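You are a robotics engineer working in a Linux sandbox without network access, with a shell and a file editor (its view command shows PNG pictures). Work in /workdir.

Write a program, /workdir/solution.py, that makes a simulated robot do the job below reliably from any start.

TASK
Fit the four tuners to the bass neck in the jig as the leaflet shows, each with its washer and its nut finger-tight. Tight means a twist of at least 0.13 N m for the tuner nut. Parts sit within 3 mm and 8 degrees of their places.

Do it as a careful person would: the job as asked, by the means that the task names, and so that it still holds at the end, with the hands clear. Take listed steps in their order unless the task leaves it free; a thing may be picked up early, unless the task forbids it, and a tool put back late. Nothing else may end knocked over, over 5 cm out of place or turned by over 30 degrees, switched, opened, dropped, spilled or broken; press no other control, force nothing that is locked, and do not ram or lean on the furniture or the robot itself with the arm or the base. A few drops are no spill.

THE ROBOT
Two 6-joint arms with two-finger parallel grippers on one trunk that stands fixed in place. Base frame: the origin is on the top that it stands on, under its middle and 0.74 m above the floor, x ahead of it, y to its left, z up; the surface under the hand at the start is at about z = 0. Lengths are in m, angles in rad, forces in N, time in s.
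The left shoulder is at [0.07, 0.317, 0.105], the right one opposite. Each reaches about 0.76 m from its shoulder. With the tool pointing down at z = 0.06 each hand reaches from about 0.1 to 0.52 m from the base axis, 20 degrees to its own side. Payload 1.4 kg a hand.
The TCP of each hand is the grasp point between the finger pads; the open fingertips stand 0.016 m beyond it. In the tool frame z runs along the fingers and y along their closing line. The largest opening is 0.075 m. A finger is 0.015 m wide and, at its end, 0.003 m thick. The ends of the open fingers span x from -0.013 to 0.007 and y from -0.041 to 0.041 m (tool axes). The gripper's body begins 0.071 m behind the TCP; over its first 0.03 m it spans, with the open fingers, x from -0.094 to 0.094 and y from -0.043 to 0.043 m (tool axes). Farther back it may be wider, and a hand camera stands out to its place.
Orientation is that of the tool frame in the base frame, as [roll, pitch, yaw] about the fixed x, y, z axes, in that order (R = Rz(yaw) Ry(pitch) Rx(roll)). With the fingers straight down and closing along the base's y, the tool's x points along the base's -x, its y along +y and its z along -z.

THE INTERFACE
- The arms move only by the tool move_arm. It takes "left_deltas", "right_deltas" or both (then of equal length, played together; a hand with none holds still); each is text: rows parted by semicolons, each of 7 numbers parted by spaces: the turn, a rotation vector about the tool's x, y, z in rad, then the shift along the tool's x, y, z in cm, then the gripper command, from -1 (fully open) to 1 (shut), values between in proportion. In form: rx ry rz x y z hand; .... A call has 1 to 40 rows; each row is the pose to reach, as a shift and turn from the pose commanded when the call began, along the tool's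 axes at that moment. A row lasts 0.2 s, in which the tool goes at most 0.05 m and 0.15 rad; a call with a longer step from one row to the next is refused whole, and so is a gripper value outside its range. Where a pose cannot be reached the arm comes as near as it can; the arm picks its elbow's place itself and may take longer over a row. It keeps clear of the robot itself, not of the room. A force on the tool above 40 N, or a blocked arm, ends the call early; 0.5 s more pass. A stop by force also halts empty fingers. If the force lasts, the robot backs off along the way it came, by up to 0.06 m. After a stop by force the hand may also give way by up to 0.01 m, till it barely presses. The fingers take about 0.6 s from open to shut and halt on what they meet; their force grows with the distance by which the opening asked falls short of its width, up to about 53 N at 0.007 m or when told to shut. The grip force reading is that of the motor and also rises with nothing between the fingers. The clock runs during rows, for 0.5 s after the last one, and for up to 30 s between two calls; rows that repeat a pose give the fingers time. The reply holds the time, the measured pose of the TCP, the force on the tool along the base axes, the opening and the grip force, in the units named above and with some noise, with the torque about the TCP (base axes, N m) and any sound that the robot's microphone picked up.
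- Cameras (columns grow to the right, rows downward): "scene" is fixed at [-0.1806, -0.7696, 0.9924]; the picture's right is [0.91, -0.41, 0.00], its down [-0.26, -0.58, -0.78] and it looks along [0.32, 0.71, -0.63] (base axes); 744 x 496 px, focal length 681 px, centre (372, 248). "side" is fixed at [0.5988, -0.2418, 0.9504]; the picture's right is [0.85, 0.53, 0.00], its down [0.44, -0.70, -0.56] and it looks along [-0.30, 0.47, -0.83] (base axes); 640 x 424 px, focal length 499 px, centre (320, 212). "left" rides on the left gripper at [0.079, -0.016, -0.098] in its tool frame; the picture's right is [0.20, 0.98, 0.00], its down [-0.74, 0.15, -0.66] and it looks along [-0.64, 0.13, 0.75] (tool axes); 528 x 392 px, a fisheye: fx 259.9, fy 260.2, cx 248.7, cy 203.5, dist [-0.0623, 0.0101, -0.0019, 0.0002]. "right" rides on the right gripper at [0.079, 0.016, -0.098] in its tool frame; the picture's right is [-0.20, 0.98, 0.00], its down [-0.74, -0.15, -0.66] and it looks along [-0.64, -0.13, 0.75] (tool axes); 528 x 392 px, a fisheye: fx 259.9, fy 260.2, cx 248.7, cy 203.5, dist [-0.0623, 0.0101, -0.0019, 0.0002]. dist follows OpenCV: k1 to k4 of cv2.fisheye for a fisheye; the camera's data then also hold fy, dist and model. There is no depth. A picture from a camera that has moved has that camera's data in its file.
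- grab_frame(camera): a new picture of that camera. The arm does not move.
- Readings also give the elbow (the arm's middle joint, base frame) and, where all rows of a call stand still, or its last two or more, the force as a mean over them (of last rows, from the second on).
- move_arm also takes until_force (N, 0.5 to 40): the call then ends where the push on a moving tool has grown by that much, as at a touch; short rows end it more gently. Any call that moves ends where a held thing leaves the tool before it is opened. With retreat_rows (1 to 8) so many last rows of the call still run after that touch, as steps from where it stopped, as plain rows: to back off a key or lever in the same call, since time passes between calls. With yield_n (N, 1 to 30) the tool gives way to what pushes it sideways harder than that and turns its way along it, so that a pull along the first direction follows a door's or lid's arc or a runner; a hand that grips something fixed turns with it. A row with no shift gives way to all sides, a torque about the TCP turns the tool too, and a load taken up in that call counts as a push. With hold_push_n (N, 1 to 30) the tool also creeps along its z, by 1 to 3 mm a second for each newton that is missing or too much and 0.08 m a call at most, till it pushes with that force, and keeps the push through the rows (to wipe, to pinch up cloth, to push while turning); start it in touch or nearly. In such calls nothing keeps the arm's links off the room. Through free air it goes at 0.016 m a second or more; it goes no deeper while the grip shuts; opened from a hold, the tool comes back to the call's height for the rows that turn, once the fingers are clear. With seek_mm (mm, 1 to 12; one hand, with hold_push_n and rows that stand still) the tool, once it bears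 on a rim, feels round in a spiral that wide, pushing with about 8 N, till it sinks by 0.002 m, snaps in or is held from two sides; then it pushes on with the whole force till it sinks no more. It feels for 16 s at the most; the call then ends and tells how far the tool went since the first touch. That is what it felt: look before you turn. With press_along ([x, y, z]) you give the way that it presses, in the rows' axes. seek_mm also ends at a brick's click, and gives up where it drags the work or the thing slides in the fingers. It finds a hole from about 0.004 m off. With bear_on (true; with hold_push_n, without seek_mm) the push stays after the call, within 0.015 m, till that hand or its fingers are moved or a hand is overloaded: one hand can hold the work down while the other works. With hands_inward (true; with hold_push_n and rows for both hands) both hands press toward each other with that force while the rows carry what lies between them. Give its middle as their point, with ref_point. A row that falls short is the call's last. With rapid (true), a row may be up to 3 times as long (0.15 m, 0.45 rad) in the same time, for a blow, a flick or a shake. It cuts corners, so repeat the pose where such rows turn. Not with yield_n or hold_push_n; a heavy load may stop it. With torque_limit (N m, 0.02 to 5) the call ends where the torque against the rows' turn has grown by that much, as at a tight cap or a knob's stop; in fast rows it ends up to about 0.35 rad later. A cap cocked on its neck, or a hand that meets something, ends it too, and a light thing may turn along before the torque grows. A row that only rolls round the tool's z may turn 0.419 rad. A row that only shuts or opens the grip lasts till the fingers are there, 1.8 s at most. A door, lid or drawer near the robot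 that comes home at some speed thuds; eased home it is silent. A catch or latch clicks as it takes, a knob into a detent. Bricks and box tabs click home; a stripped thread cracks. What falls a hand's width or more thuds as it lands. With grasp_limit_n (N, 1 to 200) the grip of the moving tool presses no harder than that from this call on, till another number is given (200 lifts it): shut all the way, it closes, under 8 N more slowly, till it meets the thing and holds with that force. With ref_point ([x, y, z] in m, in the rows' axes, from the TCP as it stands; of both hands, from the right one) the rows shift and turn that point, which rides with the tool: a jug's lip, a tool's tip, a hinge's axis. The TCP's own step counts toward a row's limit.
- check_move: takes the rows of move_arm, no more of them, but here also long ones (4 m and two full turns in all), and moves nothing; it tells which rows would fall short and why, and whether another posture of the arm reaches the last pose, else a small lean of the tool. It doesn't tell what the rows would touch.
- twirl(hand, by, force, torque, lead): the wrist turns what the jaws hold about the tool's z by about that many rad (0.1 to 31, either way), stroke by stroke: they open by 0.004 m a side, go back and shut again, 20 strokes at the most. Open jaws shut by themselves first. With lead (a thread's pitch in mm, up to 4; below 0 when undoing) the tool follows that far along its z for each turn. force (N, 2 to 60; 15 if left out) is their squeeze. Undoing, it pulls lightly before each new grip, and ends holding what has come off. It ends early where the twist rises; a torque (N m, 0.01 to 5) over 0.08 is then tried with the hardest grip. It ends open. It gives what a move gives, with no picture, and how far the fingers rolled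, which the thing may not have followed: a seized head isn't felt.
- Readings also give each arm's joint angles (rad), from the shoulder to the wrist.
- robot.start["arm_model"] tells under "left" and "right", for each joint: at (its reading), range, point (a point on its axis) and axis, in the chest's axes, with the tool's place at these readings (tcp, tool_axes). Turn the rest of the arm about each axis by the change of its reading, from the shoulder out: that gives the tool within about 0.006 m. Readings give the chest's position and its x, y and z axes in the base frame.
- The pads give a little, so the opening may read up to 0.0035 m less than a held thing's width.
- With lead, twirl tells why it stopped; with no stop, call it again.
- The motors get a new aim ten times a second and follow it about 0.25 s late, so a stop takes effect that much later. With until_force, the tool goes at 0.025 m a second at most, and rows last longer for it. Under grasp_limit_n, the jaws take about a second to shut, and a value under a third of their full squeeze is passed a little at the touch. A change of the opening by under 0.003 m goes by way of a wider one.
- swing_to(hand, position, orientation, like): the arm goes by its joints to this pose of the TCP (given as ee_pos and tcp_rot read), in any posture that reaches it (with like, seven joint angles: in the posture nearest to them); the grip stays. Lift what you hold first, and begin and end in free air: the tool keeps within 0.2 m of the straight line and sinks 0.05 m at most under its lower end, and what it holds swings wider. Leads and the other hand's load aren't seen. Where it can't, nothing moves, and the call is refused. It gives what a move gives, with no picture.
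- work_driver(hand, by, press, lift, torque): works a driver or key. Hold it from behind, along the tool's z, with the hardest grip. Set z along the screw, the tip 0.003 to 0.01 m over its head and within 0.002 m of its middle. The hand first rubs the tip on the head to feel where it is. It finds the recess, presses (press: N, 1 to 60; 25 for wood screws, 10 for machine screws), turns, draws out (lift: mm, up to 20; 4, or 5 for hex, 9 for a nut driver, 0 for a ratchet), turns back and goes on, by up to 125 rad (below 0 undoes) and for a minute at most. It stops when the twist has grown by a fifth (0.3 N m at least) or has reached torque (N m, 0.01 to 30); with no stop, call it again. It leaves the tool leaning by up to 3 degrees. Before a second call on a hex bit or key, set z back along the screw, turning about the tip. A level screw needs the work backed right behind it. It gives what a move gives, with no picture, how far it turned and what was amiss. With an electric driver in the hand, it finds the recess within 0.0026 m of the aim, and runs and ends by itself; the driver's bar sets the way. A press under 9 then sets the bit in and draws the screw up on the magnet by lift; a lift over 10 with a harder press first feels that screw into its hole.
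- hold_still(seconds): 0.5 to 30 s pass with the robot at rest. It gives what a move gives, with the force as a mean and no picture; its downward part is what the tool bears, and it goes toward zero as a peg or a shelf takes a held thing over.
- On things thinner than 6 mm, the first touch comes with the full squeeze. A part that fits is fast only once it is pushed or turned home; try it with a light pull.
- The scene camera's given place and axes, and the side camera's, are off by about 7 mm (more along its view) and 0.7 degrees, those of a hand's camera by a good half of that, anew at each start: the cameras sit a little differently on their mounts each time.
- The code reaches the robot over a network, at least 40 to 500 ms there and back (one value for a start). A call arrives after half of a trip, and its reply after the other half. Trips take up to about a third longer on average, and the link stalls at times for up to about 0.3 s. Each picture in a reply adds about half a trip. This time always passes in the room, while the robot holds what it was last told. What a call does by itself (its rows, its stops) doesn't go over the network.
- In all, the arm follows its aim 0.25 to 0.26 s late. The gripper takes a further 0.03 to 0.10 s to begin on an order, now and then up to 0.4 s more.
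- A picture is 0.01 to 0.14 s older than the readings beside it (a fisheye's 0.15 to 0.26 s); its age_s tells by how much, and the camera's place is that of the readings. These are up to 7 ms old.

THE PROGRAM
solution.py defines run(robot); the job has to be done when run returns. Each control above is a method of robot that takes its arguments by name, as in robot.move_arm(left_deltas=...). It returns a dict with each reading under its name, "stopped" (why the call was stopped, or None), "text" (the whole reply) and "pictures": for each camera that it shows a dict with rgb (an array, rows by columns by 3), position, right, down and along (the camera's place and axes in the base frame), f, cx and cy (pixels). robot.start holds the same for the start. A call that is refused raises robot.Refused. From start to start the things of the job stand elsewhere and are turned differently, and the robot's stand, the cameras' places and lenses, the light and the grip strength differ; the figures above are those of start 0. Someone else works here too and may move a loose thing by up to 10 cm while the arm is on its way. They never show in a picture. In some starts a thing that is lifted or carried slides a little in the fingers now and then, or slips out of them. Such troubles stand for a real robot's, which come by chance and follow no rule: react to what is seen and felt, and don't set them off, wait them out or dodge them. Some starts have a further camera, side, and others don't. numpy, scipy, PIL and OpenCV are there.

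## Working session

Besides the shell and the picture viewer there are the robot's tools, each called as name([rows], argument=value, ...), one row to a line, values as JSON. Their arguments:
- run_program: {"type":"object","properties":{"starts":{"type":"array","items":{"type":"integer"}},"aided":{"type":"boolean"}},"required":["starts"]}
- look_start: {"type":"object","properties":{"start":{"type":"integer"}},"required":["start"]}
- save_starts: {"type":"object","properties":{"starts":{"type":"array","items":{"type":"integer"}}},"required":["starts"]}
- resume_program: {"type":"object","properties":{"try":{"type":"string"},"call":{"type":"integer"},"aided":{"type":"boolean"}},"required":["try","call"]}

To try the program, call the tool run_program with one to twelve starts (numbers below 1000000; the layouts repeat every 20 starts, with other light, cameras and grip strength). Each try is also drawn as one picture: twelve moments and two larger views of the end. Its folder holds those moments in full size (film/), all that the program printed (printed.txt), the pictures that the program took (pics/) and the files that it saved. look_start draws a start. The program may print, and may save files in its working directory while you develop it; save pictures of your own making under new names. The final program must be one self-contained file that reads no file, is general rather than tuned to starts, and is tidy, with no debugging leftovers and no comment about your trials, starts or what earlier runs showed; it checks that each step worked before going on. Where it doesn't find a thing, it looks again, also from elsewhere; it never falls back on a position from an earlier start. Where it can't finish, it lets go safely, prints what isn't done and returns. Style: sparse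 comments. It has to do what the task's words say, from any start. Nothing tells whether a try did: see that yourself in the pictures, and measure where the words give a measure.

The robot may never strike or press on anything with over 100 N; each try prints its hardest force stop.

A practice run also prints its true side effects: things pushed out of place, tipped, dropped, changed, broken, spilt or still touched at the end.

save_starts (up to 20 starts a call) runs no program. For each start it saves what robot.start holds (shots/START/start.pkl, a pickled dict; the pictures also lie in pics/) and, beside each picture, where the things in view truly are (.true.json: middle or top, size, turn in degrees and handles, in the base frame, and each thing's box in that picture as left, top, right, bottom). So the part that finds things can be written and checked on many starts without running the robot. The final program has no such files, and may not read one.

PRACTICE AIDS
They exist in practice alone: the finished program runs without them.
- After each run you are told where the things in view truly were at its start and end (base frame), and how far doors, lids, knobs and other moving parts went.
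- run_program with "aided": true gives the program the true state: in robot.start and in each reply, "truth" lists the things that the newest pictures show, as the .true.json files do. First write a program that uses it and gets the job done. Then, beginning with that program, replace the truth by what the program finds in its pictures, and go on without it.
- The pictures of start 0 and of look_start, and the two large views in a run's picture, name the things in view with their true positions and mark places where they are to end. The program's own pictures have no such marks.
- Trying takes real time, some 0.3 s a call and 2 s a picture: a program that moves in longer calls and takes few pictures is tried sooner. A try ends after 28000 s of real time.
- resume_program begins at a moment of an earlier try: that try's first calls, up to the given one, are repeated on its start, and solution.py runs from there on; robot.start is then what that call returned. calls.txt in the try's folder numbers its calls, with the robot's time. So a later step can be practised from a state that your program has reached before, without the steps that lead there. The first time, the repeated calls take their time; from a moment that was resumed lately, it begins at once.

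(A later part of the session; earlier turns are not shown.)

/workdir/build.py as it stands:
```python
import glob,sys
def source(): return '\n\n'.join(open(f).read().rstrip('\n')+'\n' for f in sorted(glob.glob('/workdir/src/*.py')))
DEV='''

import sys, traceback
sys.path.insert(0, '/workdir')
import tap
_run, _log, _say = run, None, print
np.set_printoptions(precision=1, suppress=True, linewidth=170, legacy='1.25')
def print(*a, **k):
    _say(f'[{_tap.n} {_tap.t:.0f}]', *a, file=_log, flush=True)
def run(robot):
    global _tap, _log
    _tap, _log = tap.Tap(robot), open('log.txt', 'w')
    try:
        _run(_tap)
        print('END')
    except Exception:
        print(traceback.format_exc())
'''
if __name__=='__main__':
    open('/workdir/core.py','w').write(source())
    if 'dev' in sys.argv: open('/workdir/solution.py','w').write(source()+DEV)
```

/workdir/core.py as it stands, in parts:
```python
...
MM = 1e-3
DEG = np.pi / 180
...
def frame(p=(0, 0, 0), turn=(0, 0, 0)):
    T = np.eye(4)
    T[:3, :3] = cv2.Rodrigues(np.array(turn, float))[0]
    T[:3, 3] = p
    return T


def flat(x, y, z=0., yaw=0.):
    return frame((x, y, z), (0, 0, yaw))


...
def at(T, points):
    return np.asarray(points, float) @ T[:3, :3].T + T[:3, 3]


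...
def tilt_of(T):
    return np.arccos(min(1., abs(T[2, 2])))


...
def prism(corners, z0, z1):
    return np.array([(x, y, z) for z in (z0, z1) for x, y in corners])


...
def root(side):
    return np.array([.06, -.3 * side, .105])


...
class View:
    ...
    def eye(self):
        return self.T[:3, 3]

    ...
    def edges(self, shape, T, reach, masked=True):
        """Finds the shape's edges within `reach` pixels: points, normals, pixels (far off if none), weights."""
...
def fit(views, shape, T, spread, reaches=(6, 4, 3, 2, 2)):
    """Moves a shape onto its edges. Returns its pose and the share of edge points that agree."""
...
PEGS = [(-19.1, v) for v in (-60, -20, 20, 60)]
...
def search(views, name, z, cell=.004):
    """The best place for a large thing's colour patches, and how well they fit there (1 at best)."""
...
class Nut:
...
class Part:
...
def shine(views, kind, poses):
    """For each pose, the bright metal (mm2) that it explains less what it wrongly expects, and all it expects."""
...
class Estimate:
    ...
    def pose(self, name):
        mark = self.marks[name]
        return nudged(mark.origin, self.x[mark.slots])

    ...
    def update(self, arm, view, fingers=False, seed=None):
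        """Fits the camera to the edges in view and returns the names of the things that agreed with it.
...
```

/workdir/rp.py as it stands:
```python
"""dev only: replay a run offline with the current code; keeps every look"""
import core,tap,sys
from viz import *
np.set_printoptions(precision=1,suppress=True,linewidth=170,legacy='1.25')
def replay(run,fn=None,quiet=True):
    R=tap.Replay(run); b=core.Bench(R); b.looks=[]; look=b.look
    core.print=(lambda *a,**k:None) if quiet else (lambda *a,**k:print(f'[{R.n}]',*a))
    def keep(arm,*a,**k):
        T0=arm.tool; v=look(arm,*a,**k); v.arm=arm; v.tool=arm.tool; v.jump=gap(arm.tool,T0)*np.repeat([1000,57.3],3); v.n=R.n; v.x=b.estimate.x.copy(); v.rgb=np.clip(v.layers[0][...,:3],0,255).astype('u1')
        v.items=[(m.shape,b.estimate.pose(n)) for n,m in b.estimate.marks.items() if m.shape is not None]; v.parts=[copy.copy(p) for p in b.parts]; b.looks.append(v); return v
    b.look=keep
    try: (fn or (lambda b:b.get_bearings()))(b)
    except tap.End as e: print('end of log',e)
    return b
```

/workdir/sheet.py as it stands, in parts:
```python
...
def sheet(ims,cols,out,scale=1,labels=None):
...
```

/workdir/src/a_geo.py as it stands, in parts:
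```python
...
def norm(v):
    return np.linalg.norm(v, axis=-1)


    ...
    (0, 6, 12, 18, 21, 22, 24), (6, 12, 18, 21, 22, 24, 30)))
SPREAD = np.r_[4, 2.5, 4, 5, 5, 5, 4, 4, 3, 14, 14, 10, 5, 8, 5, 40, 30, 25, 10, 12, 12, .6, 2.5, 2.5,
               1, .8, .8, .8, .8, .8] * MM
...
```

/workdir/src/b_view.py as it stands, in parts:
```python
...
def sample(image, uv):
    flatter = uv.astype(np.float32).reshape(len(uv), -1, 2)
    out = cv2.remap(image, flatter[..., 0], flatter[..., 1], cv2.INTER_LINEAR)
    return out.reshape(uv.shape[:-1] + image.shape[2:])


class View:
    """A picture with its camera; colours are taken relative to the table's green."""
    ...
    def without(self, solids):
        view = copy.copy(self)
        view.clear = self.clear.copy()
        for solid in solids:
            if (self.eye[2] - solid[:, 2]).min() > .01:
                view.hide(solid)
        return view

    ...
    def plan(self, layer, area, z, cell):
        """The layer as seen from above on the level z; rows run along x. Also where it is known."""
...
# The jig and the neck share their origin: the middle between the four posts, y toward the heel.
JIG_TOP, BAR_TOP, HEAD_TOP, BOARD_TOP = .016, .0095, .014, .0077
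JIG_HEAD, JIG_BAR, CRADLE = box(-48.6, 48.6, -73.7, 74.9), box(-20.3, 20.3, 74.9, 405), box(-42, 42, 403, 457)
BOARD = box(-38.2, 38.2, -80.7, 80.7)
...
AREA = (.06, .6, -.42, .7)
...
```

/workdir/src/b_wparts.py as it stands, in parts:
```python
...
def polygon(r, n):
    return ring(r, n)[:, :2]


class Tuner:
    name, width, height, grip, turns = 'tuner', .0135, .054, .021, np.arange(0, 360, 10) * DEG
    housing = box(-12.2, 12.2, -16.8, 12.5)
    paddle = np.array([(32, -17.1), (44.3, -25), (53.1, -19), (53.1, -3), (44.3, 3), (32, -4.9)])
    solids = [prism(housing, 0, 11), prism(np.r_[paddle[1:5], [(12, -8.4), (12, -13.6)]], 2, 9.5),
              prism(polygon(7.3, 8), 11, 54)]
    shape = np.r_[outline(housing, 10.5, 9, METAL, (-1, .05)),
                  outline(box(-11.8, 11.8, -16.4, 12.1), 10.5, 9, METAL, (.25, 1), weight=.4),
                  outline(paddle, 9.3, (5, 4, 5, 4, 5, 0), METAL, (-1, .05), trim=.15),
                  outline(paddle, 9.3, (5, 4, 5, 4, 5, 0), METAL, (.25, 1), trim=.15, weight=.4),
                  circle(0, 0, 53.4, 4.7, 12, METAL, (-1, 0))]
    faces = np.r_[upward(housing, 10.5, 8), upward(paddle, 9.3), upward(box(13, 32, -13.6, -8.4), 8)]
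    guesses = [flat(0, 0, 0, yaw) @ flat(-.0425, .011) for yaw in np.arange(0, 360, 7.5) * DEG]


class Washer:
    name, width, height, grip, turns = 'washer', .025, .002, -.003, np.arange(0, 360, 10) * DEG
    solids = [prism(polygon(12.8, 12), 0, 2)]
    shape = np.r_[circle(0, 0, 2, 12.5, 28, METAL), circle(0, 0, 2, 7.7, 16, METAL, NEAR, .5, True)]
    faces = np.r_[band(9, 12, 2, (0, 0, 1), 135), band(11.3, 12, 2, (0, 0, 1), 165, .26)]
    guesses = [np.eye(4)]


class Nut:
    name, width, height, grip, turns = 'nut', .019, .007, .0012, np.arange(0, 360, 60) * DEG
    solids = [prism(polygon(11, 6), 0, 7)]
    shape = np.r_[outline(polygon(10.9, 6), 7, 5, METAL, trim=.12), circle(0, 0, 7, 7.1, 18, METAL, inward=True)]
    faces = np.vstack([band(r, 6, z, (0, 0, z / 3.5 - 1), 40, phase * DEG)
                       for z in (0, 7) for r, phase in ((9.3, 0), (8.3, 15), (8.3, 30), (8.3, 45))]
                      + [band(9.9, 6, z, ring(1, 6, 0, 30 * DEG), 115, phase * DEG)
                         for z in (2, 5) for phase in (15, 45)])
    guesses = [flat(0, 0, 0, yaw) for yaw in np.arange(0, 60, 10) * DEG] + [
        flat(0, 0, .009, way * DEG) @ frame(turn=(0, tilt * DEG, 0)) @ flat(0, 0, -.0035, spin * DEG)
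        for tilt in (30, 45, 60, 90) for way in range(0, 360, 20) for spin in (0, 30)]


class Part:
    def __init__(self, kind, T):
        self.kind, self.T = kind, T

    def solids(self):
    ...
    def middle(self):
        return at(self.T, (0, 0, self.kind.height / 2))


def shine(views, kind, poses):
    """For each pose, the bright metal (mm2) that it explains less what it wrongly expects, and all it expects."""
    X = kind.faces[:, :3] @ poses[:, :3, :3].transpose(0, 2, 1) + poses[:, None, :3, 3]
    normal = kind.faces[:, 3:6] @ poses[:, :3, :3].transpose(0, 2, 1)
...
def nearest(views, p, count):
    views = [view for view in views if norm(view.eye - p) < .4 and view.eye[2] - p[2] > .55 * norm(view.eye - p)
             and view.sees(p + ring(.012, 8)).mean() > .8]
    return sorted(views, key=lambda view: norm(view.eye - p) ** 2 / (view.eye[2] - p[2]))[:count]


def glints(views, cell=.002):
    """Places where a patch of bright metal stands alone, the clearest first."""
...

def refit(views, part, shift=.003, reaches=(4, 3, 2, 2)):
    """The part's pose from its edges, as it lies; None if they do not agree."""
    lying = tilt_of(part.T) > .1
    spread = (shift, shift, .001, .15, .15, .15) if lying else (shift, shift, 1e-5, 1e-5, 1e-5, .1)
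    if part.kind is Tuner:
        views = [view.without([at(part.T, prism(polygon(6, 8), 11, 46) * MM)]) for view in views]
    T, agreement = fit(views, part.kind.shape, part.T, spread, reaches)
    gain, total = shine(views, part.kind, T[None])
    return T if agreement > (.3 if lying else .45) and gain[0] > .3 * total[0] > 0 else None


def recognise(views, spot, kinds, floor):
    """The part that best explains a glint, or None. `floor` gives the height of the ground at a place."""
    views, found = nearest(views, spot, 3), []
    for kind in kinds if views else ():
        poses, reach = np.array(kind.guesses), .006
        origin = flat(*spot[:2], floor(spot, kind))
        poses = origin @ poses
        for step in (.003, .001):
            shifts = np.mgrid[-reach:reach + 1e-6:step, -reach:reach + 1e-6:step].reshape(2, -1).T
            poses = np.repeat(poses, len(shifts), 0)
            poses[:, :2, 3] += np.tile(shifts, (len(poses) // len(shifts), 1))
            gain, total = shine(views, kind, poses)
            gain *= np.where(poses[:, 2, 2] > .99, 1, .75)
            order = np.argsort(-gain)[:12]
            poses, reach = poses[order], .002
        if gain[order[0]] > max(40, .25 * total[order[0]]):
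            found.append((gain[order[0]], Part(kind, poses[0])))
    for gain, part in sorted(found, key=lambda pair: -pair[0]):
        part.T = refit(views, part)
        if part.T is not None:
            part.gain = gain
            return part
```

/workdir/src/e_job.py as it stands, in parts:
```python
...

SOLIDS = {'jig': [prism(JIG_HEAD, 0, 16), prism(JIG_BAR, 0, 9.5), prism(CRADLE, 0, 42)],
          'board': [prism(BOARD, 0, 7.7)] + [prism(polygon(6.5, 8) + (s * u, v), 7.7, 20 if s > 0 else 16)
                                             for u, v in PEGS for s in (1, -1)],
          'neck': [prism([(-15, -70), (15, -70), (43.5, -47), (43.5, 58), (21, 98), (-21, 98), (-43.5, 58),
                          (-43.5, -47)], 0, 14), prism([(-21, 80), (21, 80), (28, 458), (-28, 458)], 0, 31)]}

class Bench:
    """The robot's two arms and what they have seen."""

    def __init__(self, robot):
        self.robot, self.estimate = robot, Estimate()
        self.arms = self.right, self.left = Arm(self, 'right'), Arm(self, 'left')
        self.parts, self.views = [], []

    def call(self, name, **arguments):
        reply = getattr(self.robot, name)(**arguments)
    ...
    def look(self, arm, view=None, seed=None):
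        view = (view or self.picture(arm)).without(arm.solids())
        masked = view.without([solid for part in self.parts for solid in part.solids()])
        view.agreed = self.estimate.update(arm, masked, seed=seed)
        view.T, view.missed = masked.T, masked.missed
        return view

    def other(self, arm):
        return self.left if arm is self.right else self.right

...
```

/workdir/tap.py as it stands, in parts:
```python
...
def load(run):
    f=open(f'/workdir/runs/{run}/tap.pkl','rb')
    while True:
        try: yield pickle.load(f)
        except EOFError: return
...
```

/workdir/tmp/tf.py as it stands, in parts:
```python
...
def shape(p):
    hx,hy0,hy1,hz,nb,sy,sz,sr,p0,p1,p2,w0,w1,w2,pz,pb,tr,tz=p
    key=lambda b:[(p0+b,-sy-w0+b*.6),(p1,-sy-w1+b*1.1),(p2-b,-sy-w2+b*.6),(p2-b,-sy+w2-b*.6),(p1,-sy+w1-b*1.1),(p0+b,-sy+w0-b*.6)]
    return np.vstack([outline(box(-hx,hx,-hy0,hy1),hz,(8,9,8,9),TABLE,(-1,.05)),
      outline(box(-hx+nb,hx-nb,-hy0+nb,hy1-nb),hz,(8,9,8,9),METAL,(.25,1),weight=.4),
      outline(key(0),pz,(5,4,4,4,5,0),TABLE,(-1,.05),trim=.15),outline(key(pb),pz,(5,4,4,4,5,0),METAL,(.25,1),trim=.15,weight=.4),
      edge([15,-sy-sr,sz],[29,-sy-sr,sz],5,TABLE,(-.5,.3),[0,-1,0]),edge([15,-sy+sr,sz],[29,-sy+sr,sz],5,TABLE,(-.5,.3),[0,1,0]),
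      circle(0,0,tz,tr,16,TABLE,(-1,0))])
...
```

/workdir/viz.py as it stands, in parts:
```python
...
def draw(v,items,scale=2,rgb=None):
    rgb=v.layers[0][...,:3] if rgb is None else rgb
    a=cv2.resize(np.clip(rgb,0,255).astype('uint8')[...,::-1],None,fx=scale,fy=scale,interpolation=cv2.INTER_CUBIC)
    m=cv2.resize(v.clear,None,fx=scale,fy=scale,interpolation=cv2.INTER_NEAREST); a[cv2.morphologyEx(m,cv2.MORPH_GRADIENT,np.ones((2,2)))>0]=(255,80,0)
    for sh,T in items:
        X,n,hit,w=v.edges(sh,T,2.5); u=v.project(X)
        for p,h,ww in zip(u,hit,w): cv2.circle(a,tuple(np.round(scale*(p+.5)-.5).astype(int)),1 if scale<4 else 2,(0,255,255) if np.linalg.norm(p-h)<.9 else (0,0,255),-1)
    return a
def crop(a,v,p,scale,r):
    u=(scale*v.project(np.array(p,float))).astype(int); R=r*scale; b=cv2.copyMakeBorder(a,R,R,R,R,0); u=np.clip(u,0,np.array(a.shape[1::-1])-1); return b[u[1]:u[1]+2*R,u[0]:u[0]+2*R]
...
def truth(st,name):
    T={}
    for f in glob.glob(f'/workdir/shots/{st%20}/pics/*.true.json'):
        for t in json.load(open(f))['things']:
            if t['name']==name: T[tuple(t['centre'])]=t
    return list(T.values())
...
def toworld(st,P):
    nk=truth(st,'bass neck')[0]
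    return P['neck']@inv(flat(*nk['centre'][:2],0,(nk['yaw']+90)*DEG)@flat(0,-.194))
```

```bash
cd /workdir && sed -i 's/5, 8, 5, 40, 30, 25, 10/5, 8, 5, 50, 50, 60, 10/' src/a_geo.py && python - <<'E'
s=open('/workdir/src/e_job.py').read()
s=s.replace('''        view.agreed = self.estimate.update(arm, masked, seed=seed)
''','''        view.agreed = self.estimate.update(arm, masked, seed=seed)
        if not view.agreed and 'jig' in masked.missed and seed is None:
            seed, score = search([view], 'jig', .012)
            if score > .35:
                view.agreed = self.estimate.update(arm, masked, seed=seed)
''')
open('/workdir/src/e_job.py','w').write(s)
E
python build.py; cat > tmp/a.py <<'E'
import sys; sys.path.insert(0,'/workdir')
from rp import *
import pickle
from multiprocessing import Pool
def f(st):
    b=replay(f'008_start{st}')
    return f"{st} "+' '.join(''.join(sorted(n[0] for n in v.agreed))+''.join('!'+n[0] for n in v.missed)+f'({norm(v.jump[:3]):.1f})' for v in b.looks)+f' {b.estimate.x[15:18]*1000} {b.estimate.x[45:48]*1000}'
print(*Pool(2).map(f,(0,1,2,3,4,5,6,8,9,10,14,19)),sep='\n')
E
OMP_NUM_THREADS=1 python tmp/a.py
```

```text
0 j(6.7) j(1.8) j(2.0) j(0.5) bjn(0.8) bjn(12.3) bjn(0.8) bj(1.4) bjn(1.2) bj(0.1) bn(0.3) [ 38.9 -24.7  22.9] [ 30.6  36.4 -37.1]
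1 j(15.3) j(9.5) j(4.4) j(3.0) bj(2.5) bjn(8.7) bjn(5.2) bjn(2.0) bn(0.6) bjn(1.2) bn(1.1) [  56.7   23.8 -101.2] [48.6 -3.9 19.4]
2 j(8.9) j(8.9) j(3.1) j(3.0) bj(1.5) bjn(14.7) bjn(3.6) bj(1.1) bjn(0.4) bjn(0.5) bn(0.3) [ 14.8  25.2 -78.1] [-25.7  22.5  19.6]
3 j(11.1) j(3.1) j(0.9) j(0.8) bj(1.3) bjn(10.2) bjn(2.3) bj(0.6) bjn(1.0) bjn(0.7) bn(1.2) [48.4 19.3 18.6] [11.9 14.2 25.1]
4 j(4.9) j(8.3) j(0.6) j(1.5) bjn(0.9) bjn(12.0) bjn(4.2) bjn(0.6) bn(0.3) bjn(0.4) bn(0.3) [-14.9  46.2 -28. ] [  7.6  42.7 -11.6]
5 j(7.0) j(2.2) j(1.4) j(1.2) bjn(1.2) bjn(19.1) bjn(1.6) bj(0.7) bjn(1.1) bj(0.5) bn(1.2) [35.7 -5.  22.6] [ 56.7 -10.5  13.5]
6 j(7.4) j(2.6) j(0.7) j(0.7) bjn(1.0) bjn(7.9) bjn(3.0) bj(0.9) bjn(2.4) jn(0.6) bn(0.8) [12.2  8.8 13.3] [  1.3 -42.9  27. ]
8 j(8.6) j(1.6) j(3.9) j(0.8) bjn(0.5) bjn(17.5) bjn(1.2) bj(0.7) bjn(1.2) bjn(0.4) bn(0.7) [49.9 12.2 68.6] [  9.  -14.5  12.9]
9 j(6.0) j(1.5) j(1.8) j(1.0) bj(0.7) bjn(22.2) bjn(2.9) bj(0.8) bjn(0.7) bjn(0.8) bn(0.6) [ -0.4 -33.2 -21.3] [ 67.5 -22.   34.1]
10 j(6.2) j(5.5) j(0.7) j(0.7) bjn(2.6) bjn(15.7) bjn(2.0) bjn(3.1) bjn(1.3) bjn(0.4) bn(0.5) [-51.7   5.4 -27.9] [34.8 -0.3 -9.7]
14 j(7.6) j(5.5) j(1.5) j(1.1) bjn(0.5) bjn(9.0) bjn(2.6) bj(0.3) bjn(0.9) bj!n(0.7) bn(2.2) [26.2 21.9 87.8] [ -6.2 -44.  -32.8]
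19 j(8.8) j(7.8) j(1.4) j(1.4) bj(0.7) bjn(10.7) bjn(2.7) bjn(1.0) bjn(1.5) bjn(0.5) bn(0.6) [-8.2 28.9 83.4] [ 16.8 -39.9  -6.5]
```

```bash
cd /workdir && python - <<'E'
s=open('/workdir/src/e_job.py').read()
s=s.replace('''class Bench:
''','''CELL = .004


def footprint(solid):
    return cv2.convexHull(solid[:, :2].astype(np.float32))


def inside(solid, p, margin=0.):
    return cv2.pointPolygonTest(footprint(solid), (float(p[0]), float(p[1])), True) > -margin


def cells(points):
    return (np.asarray(points)[..., 1::-1] - (AREA[2], AREA[0])) / CELL


class Bench:
''')
s=s.replace('''    def other(self, arm):''','''    def fixtures(self, names=tuple(SOLIDS)):
        return [at(self.estimate.pose(name), solid * MM) for name in names for solid in SOLIDS[name]]

    def floor(self, p, kind):
        """The height at which a part of this kind would lie at p."""
        jig, board = self.fixtures(['jig']), self.fixtures(['board'])
        if kind is Washer and any(inside(peg, p) for peg in board[1::2]):
            return WASHER_SEAT
        return max([0] + [solid[:, 2].max() for solid in jig[:2] + board[:1] if inside(solid, p) and kind is not Tuner])

    def chart(self, views):
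        """Maps how far each place lies inside ground that is neither table nor a known thing."""
        for view in views:
            table, known = view.plan(view.table, AREA, 0, CELL)
            self.ground = self.ground | ((table > .5) & known)
        ground = self.ground.astype(np.uint8)
        for solid in self.fixtures():
            cv2.fillConvexPoly(ground, cv2.convexHull(cells(solid).round().astype(np.int32)), 1)
        ground = cv2.morphologyEx(ground, cv2.MORPH_CLOSE, cv2.getStructuringElement(cv2.MORPH_ELLIPSE, (11, 11)))
        self.strange = CELL * (cv2.distanceTransform(1 - ground, cv2.DIST_L2, 5)
                               - cv2.distanceTransform(ground, cv2.DIST_L2, 5))

    def strangeness(self, points):
        return sample(self.strange, np.clip(cells(points), 0, np.array(self.strange.shape[::-1]) - 1)).ravel()

    def discover(self, views):
        """Adds the parts that the views show and that are not known yet."""
        self.chart(views)
        views = [view.without(self.fixtures(['neck'])[1:]) for view in views]
        spots = glints(views)
        spots = spots[self.strangeness(spots) < 0] if len(spots) else spots
        for kinds in ([Tuner], [Washer, Nut]):
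            for spot in spots:
                solids = [solid for part in self.parts for solid in part.solids()]
                if not any(inside(solid, spot, .004) for solid in solids):
                    part = recognise([view.without(solids) for view in nearest(views, spot, 4)], spot, kinds, self.floor)
                    if part and not any(inside(a, b.mean(0)) for a in solids + self.fixtures(['neck']) for b in part.solids()):
                        self.parts.append(part)

    def other(self, arm):''')
s=s.replace("self.parts, self.views = [], []","self.parts, self.views, self.ground = [], [], False")
open('/workdir/src/e_job.py','w').write(s)
s=open('/workdir/src/b_view.py').read()
s=s.replace("JIG_TOP, BAR_TOP, HEAD_TOP, BOARD_TOP = .016, .0095, .014, .0077","JIG_TOP, POCKET_FLOOR, HEAD_TOP, WASHER_SEAT = .016, .012, .014, .0147")
open('/workdir/src/b_view.py','w').write(s)
s=open('/workdir/src/b_wparts.py').read()
s=s.replace('''        origin = flat(*spot[:2], floor(spot, kind))
        poses = origin @ poses
''','''        z = floor(spot, kind)
        poses = flat(*spot[:2], z) @ poses[(poses[:, 2, 2] > .99) | (z < JIG_TOP)]
''')
open('/workdir/src/b_wparts.py','w').write(s)
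E
python build.py; cat > tmp/mk.py <<'E'
import sys; sys.path.insert(0,'/workdir')
from rp import *
from multiprocessing import Pool
def f(run):
    b=replay(run); V=b.looks[1:]
    for v in V: del v.arm
    pickle.dump((b.estimate,[dict(rgb=v.rgb,T=v.T,focal=v.focal,centre=v.centre,dist=v.dist,clear=v.clear,metal=v.metal.astype('f2'),table=v.table.astype('f2'),layers=[l.astype('f2') for l in v.layers]) for v in V]),open(f'tmp/sv_{run}.pkl','wb'))
Pool(2).map(f,[f'008_start{st}' for st in (0,1,2,3,4,5,6,8,9,10,14,19)])
E
OMP_NUM_THREADS=1 python tmp/mk.py
cat > tmp/det.py <<'E'
import sys,time; sys.path.insert(0,'/workdir')
from rp import *
from multiprocessing import Pool
def bench(run):
    E,L=pickle.load(open(f'tmp/sv_{run}.pkl','rb')); V=[]
    for d in L:
        v=View.__new__(View); v.__dict__.update(d); v.metal=v.metal.astype('f4'); v.table=v.table.astype('f4'); v.layers=[l.astype('f4') for l in v.layers]; V.append(v)
    b=Bench.__new__(Bench); b.estimate=E; b.parts=[]; b.ground=False; return b,V
def f(run):
    st=int(run.split('start')[1]); b,V=bench(run); t=time.time(); b.discover(V); out=[f'{st} {time.time()-t:.1f}s']
    C=toworld(st,{'neck':b.estimate.pose('neck')})
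    for kind,name in ((Tuner,'bass tuner'),(Washer,'tuner washer'),(Nut,'tuner nut')):
        L=[p for p in b.parts if p.kind is kind]
        for tr in truth(st,name):
            c=at(C,tr['centre']); mid=lambda p: at(p.T,(.0205,-.006,.027)) if kind is Tuner else p.middle
            p=min(L,key=lambda p:norm(mid(p)-c),default=None)
            if p is None or norm(mid(p)-c)>.014: out.append(f'MISS {kind.name}{c*1000} t{tr["tilt"]}'); continue
            L.remove(p)
            if tilt_of(p.T)>.05 or 3<tr['tilt']<177 or abs(mid(p)[2]-c[2])>.002: out.append(f'{kind.name} dz{(mid(p)-c)[2]*1000:.1f} t{tilt_of(p.T)/DEG:.0f}/{tr["tilt"]} g{p.gain:.0f}')
        out+=[f'FALSE {kind.name}{p.middle*1000} t{tilt_of(p.T)/DEG:.0f} g{p.gain:.0f}' for p in L]
    return ' | '.join(out)
if __name__=='__main__': print(*Pool(2).map(f,[g[7:-4] for g in sorted(glob.glob('tmp/sv_*.pkl'))]),sep='\n')
E
OMP_NUM_THREADS=1 python tmp/det.py; du -sh tmp; df -h /workdir | tail -1
```

```text
0 5.9s | FALSE tuner[551.9  45.   27. ] t0 g275 | washer dz-7.3 t0/0 g197 | nut dz-0.1 t32/37 g55 | FALSE nut[ 337.7 -207.9    9.2] t57 g81
1 8.3s | FALSE tuner[  25.8 -194.1   27. ] t0 g329 | MISS nut[302.6 123.   10. ] t54 | nut dz-2.6 t15/0 g91 | FALSE nut[596.3 227.4   9. ] t59 g129
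10 6.1s | FALSE nut[  78.  -351.3    8.6] t84 g94
14 5.2s
19 5.2s | MISS nut[387.7  26.2   8. ] t29
2 6.6s | FALSE nut[  53.7 -179.2    8.6] t84 g97
3 5.5s | FALSE tuner[  51.3 -303.2   27. ] t0 g163 | MISS nut[283.3 139.3  10. ] t90 | nut dz-0.4 t27/33 g71
4 6.4s | FALSE tuner[225.6  77.   27. ] t0 g389 | MISS washer[225.1 124.1  16. ] t0 | MISS washer[227.8  85.   16. ] t0 | MISS nut[289.3 -13.2   8. ] t36 | FALSE nut[  75.2 -324.2    8.9] t88 g91 | FALSE nut[442.2 503.1   8.8] t60 g119
5 5.7s | nut dz-2.1 t13/0 g83 | FALSE nut[ 73.8 214.1   3.5] t0 g122
6 5.1s | washer dz-7.3 t0/0 g227 | nut dz-0.7 t80/35 g69
8 5.2s
9 4.9s | nut dz0.3 t81/45 g53 | FALSE nut[597.6 203.8   8.1] t74 g88
477M	tmp
/dev/vda        252G  2.8G   79G   4% /
```

```bash
cd /workdir && cat > tmp/ln.py <<'E'
import sys,time; sys.path.insert(0,'/workdir'); sys.path.insert(0,'/workdir/tmp')
from det import *
ims=[]
def test(st,V,C,tag):
  for tr in truth(st,'tuner nut'):
    if 3<tr['tilt']<177:
        c=at(C,tr['centre']); vs=nearest(V,c,3); poses=flat(*c[:2])@np.array(Nut.guesses); reach=.009
        for step in (.003,.001):
            sh=np.mgrid[-reach:reach+1e-6:step,-reach:reach+1e-6:step].reshape(2,-1).T; poses=np.repeat(poses,len(sh),0); poses[:,:2,3]+=np.tile(sh,(len(poses)//len(sh),1))
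            g,t=shine(vs,Nut,poses); o=np.argsort(-g)[:30]; poses=poses[o]; reach=.002
        T=poses[0]; T2,ag=fit(vs,Nut.shape,T,(.002,.002,.001,.15,.15,.15),(3,2,2))
        d=lambda T:f't{tilt_of(T)/DEG:.0f} az{np.arctan2(T[1,2],T[0,2])/DEG:.0f} {(Part(Nut,T).middle-c)*1000}'
        print(st,tag,tr['tilt'],d(T),f'g{g[o[0]]:.0f}/{t[o[0]]:.0f} ->',d(T2),round(ag,2),np.round([norm(v.eye-c) for v in vs],2)*100)
        for v in vs: ims.append(crop(draw(v,[(Nut.shape,T2)],4),v,c,4,22))
for st in (0,1,19,3,4,6,9):
    b,V=bench(f'008_start{st}'); test(st,V,toworld(st,{'neck':b.estimate.pose('neck')}),'far')
for st in (6,17):
    V,P=views(st); test(st,V,toworld(st,P),'near')
sheet(ims,9,'v/a.png')
E
python tmp/ln.py
```

```text
0 far 37 t30 az0 [-2. -6.  0.] g76/109 -> t32 az0 [-1.5 -5.7 -0.1] 0.9 [23. 26. 29.]
1 far 54 t90 az160 [-6.  0. -1.] g78/121 -> t88 az166 [-7.2 -2.1 -0.9] 0.21 [25. 28. 29.]
19 far 29 t90 az-40 [-1. -3.  1.] g57/87 -> t86 az-42 [-0.9 -2.1  1.2] 0.25 [29. 32. 32.]
3 far 90 t60 az0 [ 3.  0. -1.] g69/71 -> t63 az-3 [ 2.2 -1.5 -1. ] 0.19 [25. 26. 30.]
3 far 33 t30 az0 [-2. -2. -0.] g94/110 -> t28 az-2 [-1.4 -2.1 -0.5] 0.89 [25. 26. 28.]
4 far 36 t45 az-80 [-3. -5.  1.] g46/82 -> t39 az-72 [-3.  -4.6  1.1] 0.51 [28. 30. 31.]
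6 far 35 t90 az0 [ 0. -6.  0.] g90/121 -> t87 az-1 [-0.3 -5.9 -1. ] 0.4 [25. 28. 29.]
9 far 45 t90 az0 [-8. -4.  0.] g70/72 -> t83 az0 [-8.  -1.8  0.1] 0.35 [25. 27. 28.]
6 near 35 t30 az0 [-2. -6. -0.] g132/133 -> t30 az3 [-1.5 -6.3  0.1] 0.93 [14. 17. 16.]
17 near 37 t30 az-40 [ 0. -4. -0.] g70/98 -> t32 az-44 [-0.2 -4.6 -0.2] 0.78 [20. 20. 21.]
```

View /workdir/v/a.png

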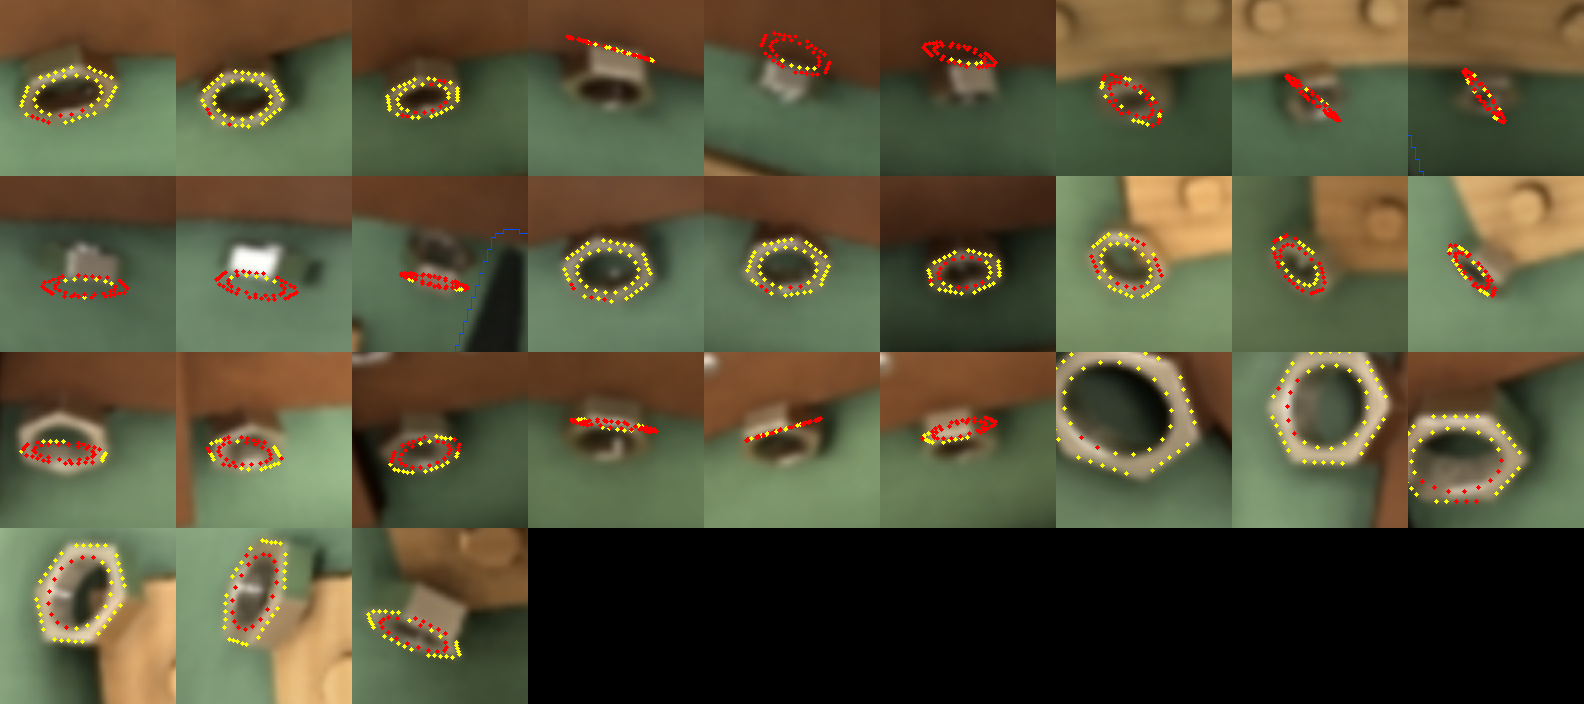

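```bash
cd /workdir && python - <<'E'
s=open('/workdir/src/b_wparts.py').read()
s=s[:s.index('def refit(')]+'''def agrees(views, part, spread, reaches=(4, 3, 2, 2)):
    """Moves a part onto its edges. Returns the pose and how well edges and bright faces bear it out."""
    if part.kind is Tuner:
        views = [view.without([at(part.T, prism(polygon(6, 8), 11, 46) * MM)]) for view in views]
    T, agreement = fit(views, part.kind.shape, part.T, spread, reaches)
    gain, total = shine(views, part.kind, T[None])
    return T, agreement * (gain[0] > .3 * total[0] > 0)


def recognise(views, spot, kind, z, leaning=False):
    """The part of this kind that best explains a glint, lying on the level z; None if none does."""
    best, found = 0, None
    for guesses in kind.guesses[:None if leaning else 1]:
        poses = flat(*spot[:2], z) @ np.array(guesses)
        for step, reach in ((.003, .009), (.001, .002)):
            shifts = np.mgrid[-reach:reach + 1e-6:step, -reach:reach + 1e-6:step].reshape(2, -1).T
            poses = np.repeat(poses, len(shifts), 0)
            poses[:, :2, 3] += np.tile(shifts, (len(poses) // len(shifts), 1))
            gain = shine(views, kind, poses)[0]
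            poses = poses[np.argsort(-gain)[:12]]
        if gain.max() > kind.gleam:
            part = Part(kind, poses[0])
            part.T, agreement = agrees(views, part, LEANING if part.leans else LYING)
            part.merit = gain.max() * (.2 + agreement)
            if agreement > (.15 if part.leans else .5) and part.merit > best:
                best, found = part.merit, part
    return found
'''
s=s.replace('''    guesses = [flat(0, 0, 0, yaw) @ flat(-.0425, .011) for yaw in np.arange(0, 360, 7.5) * DEG]''','''    gleam, guesses = 200, [[flat(0, 0, 0, yaw) @ flat(-.0425, .011) for yaw in np.arange(0, 360, 7.5) * DEG]]''')
s=s.replace("    guesses = [np.eye(4)]","    gleam, guesses = 90, [[np.eye(4)]]")
s=s.replace('''    guesses = [flat(0, 0, 0, yaw) for yaw in np.arange(0, 60, 10) * DEG] + [
        flat(0, 0, .009, way * DEG) @ frame(turn=(0, tilt * DEG, 0)) @ flat(0, 0, -.0035, spin * DEG)
        for tilt in (30, 45, 60, 90) for way in range(0, 360, 20) for spin in (0, 30)]''','''    gleam, guesses = 40, [[flat(0, 0, 0, yaw) for yaw in np.arange(0, 60, 10) * DEG]] + [
        [flat(0, 0, .009, way * DEG) @ frame(turn=(0, tilt * DEG, 0)) @ flat(0, 0, -.0035, spin * DEG)
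         for way in range(0, 360, 20) for spin in (0, 30)] for tilt in (30, 45, 60, 90)]


LYING, LEANING = (.003, .003, 1e-5, 1e-5, 1e-5, .1), (.002, .002, .001, .15, .15, .15)''')
s=s.replace('''        self.kind, self.T = kind, T
''','''        self.kind, self.T, self.post = kind, T, None
''')
s=s.replace('''        return at(self.T, (0, 0, self.kind.height / 2))
''','''        return at(self.T, (0, 0, self.kind.height / 2))

    @property
    def leans(self):
        return tilt_of(self.T) > .15
''')
open('/workdir/src/b_wparts.py','w').write(s)

s=open('/workdir/src/e_job.py').read()
a=s.index('    def discover('); b=s.index('    def other(')
s=s[:a]+'''    def solids(self, skip=None):
        return [solid for part in self.parts if part is not skip for solid in part.solids()]

    def admit(self, views, spot, kinds, leaning=False):
        """Adds the part that lies at a spot, if there is one."""
        solids = self.solids()
        if any(inside(solid, spot, .004) for solid in solids):
            return None
        views = [view.without(solids) for view in nearest(views, spot, 3)]
        found = [recognise(views, spot, kind, self.floor(spot, kind), leaning) for kind in kinds if views]
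        for part in sorted(filter(None, found), key=lambda part: -part.merit):
            taken = solids + self.fixtures(['neck', 'board'] if part.kind is Tuner else ['neck'])
            if not any(inside(a, b.mean(0)) for a in taken for b in part.solids()):
                self.parts.append(part)
                return part

    def discover(self, views):
        """Adds the parts that the views show. Returns the glints that stay unexplained."""
        self.chart(views)
        views = [view.without(self.fixtures(['neck'])[1:]) for view in views]
        spots = [p for p in glints(views) if self.strangeness(p[None]) < -.008 and p[0] > .1
                 and min(norm((p - root(side))[:2]) for side in (1, -1)) > .085]
        for u, v in PEGS:
            self.admit(views, at(self.estimate.pose('board'), np.array([u, v, 15]) * MM), [Washer])
        for kinds in ([Tuner], [Washer, Nut]):
            for spot in spots:
                self.admit(views, spot, kinds)
        known = self.solids() + self.fixtures(['neck']) + self.fixtures(['jig'])[:1]
        return [p for p in spots if not any(inside(solid, p, .008) for solid in known)]

'''+s[b:]
s=s.replace('''        masked = view.without([solid for part in self.parts for solid in part.solids()])''','''        masked = view.without(self.solids())''')
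s=s.replace('''        if kind is Washer and any(inside(peg, p) for peg in board[1::2]):''','''        if kind is Washer and any(inside(peg, p, .004) for peg in board[1::2]):''')
open('/workdir/src/e_job.py','w').write(s)
s=open('/workdir/tmp/det.py').read()
s=s.replace("b.discover(V); out=[f'{st} {time.time()-t:.1f}s']","G=b.discover(V); out=[f'{st} {time.time()-t:.1f}s',str(np.round(np.array(G)[:5,:2]*1000).astype(int).tolist() if G else '')+str(len(G))]").replace('p.gain','p.merit')
open('/workdir/tmp/det.py','w').write(s)
E
python build.py; OMP_NUM_THREADS=1 python tmp/det.py
```

```text
0 2.5s | [[556, -242], [282, 186], [256, 146], [494, -398], [246, 398]]7 | MISS nut[283.3 191.    9. ] t37
1 2.9s | [[598, 230], [300, 122], [304, 176], [282, 478], [446, 462]]10 | MISS nut[302.6 123.   10. ] t54 | MISS nut[301.6 173.4  14. ] t0
10 2.9s | [[570, -420], [502, -420], [550, -420], [472, -420], [314, 486]]11
14 2.4s | [[598, -420], [598, 282], [230, 192], [246, -60]]4
19 2.0s | [[598, -420], [388, 22], [118, 390], [420, 336], [598, 278]]6 | MISS nut[387.7  26.2   8. ] t29
2 2.1s | [[598, 422], [278, 200]]2
3 2.3s | [[542, 238], [282, 138], [280, 26], [598, -420], [598, 266]]7 | MISS nut[283.3 139.3  10. ] t90 | MISS nut[282.   28.3   9. ] t33
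4 2.2s | [[552, -402], [422, -400], [532, -400], [288, -16], [482, -400]]10 | MISS nut[289.3 -13.2   8. ] t36
5 2.1s | [[392, 62], [598, -420], [254, -50], [246, 200]]4 | MISS nut[388.1  66.4  12. ] t0
6 1.6s | [[288, -70], [598, 266], [598, -420], [246, 202]]4 | MISS nut[285.8 -65.    9. ] t35
8 2.4s | [[566, -364], [250, 10], [234, 260], [598, 348]]4
9 2.1s | [[284, -50], [554, 440], [258, -62]]3 | MISS nut[288.8 -46.2   9. ] t45
```

```bash
cd /workdir && python - <<'E'
s=open('/workdir/src/e_job.py').read()
s=s.replace('prism(JIG_BAR, 0, 9.5)','prism(JIG_BAR, 0, 10)').replace('prism(BOARD, 0, 7.7)','prism(BOARD, 0, 8)').replace('(s * u, v), 7.7, 20','(s * u, v), 8, 20')
a=s.index('    def floor('); b=s.index('    def chart(')
s=s[:a]+'''    def floors(self, p, kind):
        """The heights at which a part of this kind may lie near p."""
        jig, board = self.fixtures(['jig']), self.fixtures(['board'])
        if kind is Washer and any(inside(peg, p, .004) for peg in board[1::2]):
            return [WASHER_SEAT]
        grounds = [solid for solid in jig[:2] + board[:1] if inside(solid, p, .008) and kind is not Tuner]
        return [solid[:, 2].max() for solid in grounds] + [0] * (not any(inside(solid, p, -.005) for solid in grounds))

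'''+s[b:]
s=s.replace('''        found = [recognise(views, spot, kind, self.floor(spot, kind), leaning) for kind in kinds if views]''','''        found = [recognise(views, spot, kind, z, leaning) for kind in kinds for z in self.floors(spot, kind) if views]''')
s=s.replace('''        self.strange = CELL''','''        ground[[0, -1]] = ground[:, [0, -1]] = 0
        self.strange = CELL''')
s=s.replace('''        return [p for p in spots if not any(inside(solid, p, .008) for solid in known)]''','''        return sorted((p for p in spots if not any(inside(solid, p, .008) for solid in known)),
                      key=lambda p: not any(inside(solid, p, .02) for solid in self.fixtures(['jig', 'board'])))''')
open('/workdir/src/e_job.py','w').write(s)
s=open('/workdir/src/b_view.py').read()
s=s.replace(".016, .012, .014, .0147",".016, .012, .014, .015")
open('/workdir/src/b_view.py','w').write(s)
E
python build.py; OMP_NUM_THREADS=1 python tmp/det.py
```

```text
0 1.9s | [[282, 186], [256, 146], [246, 398], [556, -242], [494, -398]]7 | MISS nut[283.3 191.    9. ] t37
1 2.6s | [[300, 122], [258, -32], [286, 220], [282, 478], [446, 462]]8 | MISS nut[302.6 123.   10. ] t54
10 2.2s | [[314, 486], [186, 492], [280, 488], [388, 484], [574, 270]]6
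14 1.8s | [[230, 192], [246, -60]]2
19 1.8s | [[388, 22], [230, 188], [118, 390], [420, 336]]4 | MISS nut[387.7  26.2   8. ] t29
2 2.2s | [[278, 200]]1
3 1.9s | [[282, 138], [280, 26], [250, 214], [250, -38], [542, 238]]5 | MISS nut[283.3 139.3  10. ] t90 | MISS nut[282.   28.3   9. ] t33
4 2.7s | [[288, -16], [160, 250], [552, -402], [422, -400], [532, -400]]9 | MISS nut[289.3 -13.2   8. ] t36
5 2.5s | [[254, -50], [246, 200]]2
6 2.3s | [[288, -70], [246, 202]]2 | MISS nut[285.8 -65.    9. ] t35
8 2.9s | [[250, 10], [234, 260], [566, -364]]3
9 2.1s | [[284, -50], [258, -62], [554, 440]]3 | MISS nut[288.8 -46.2   9. ] t45
```

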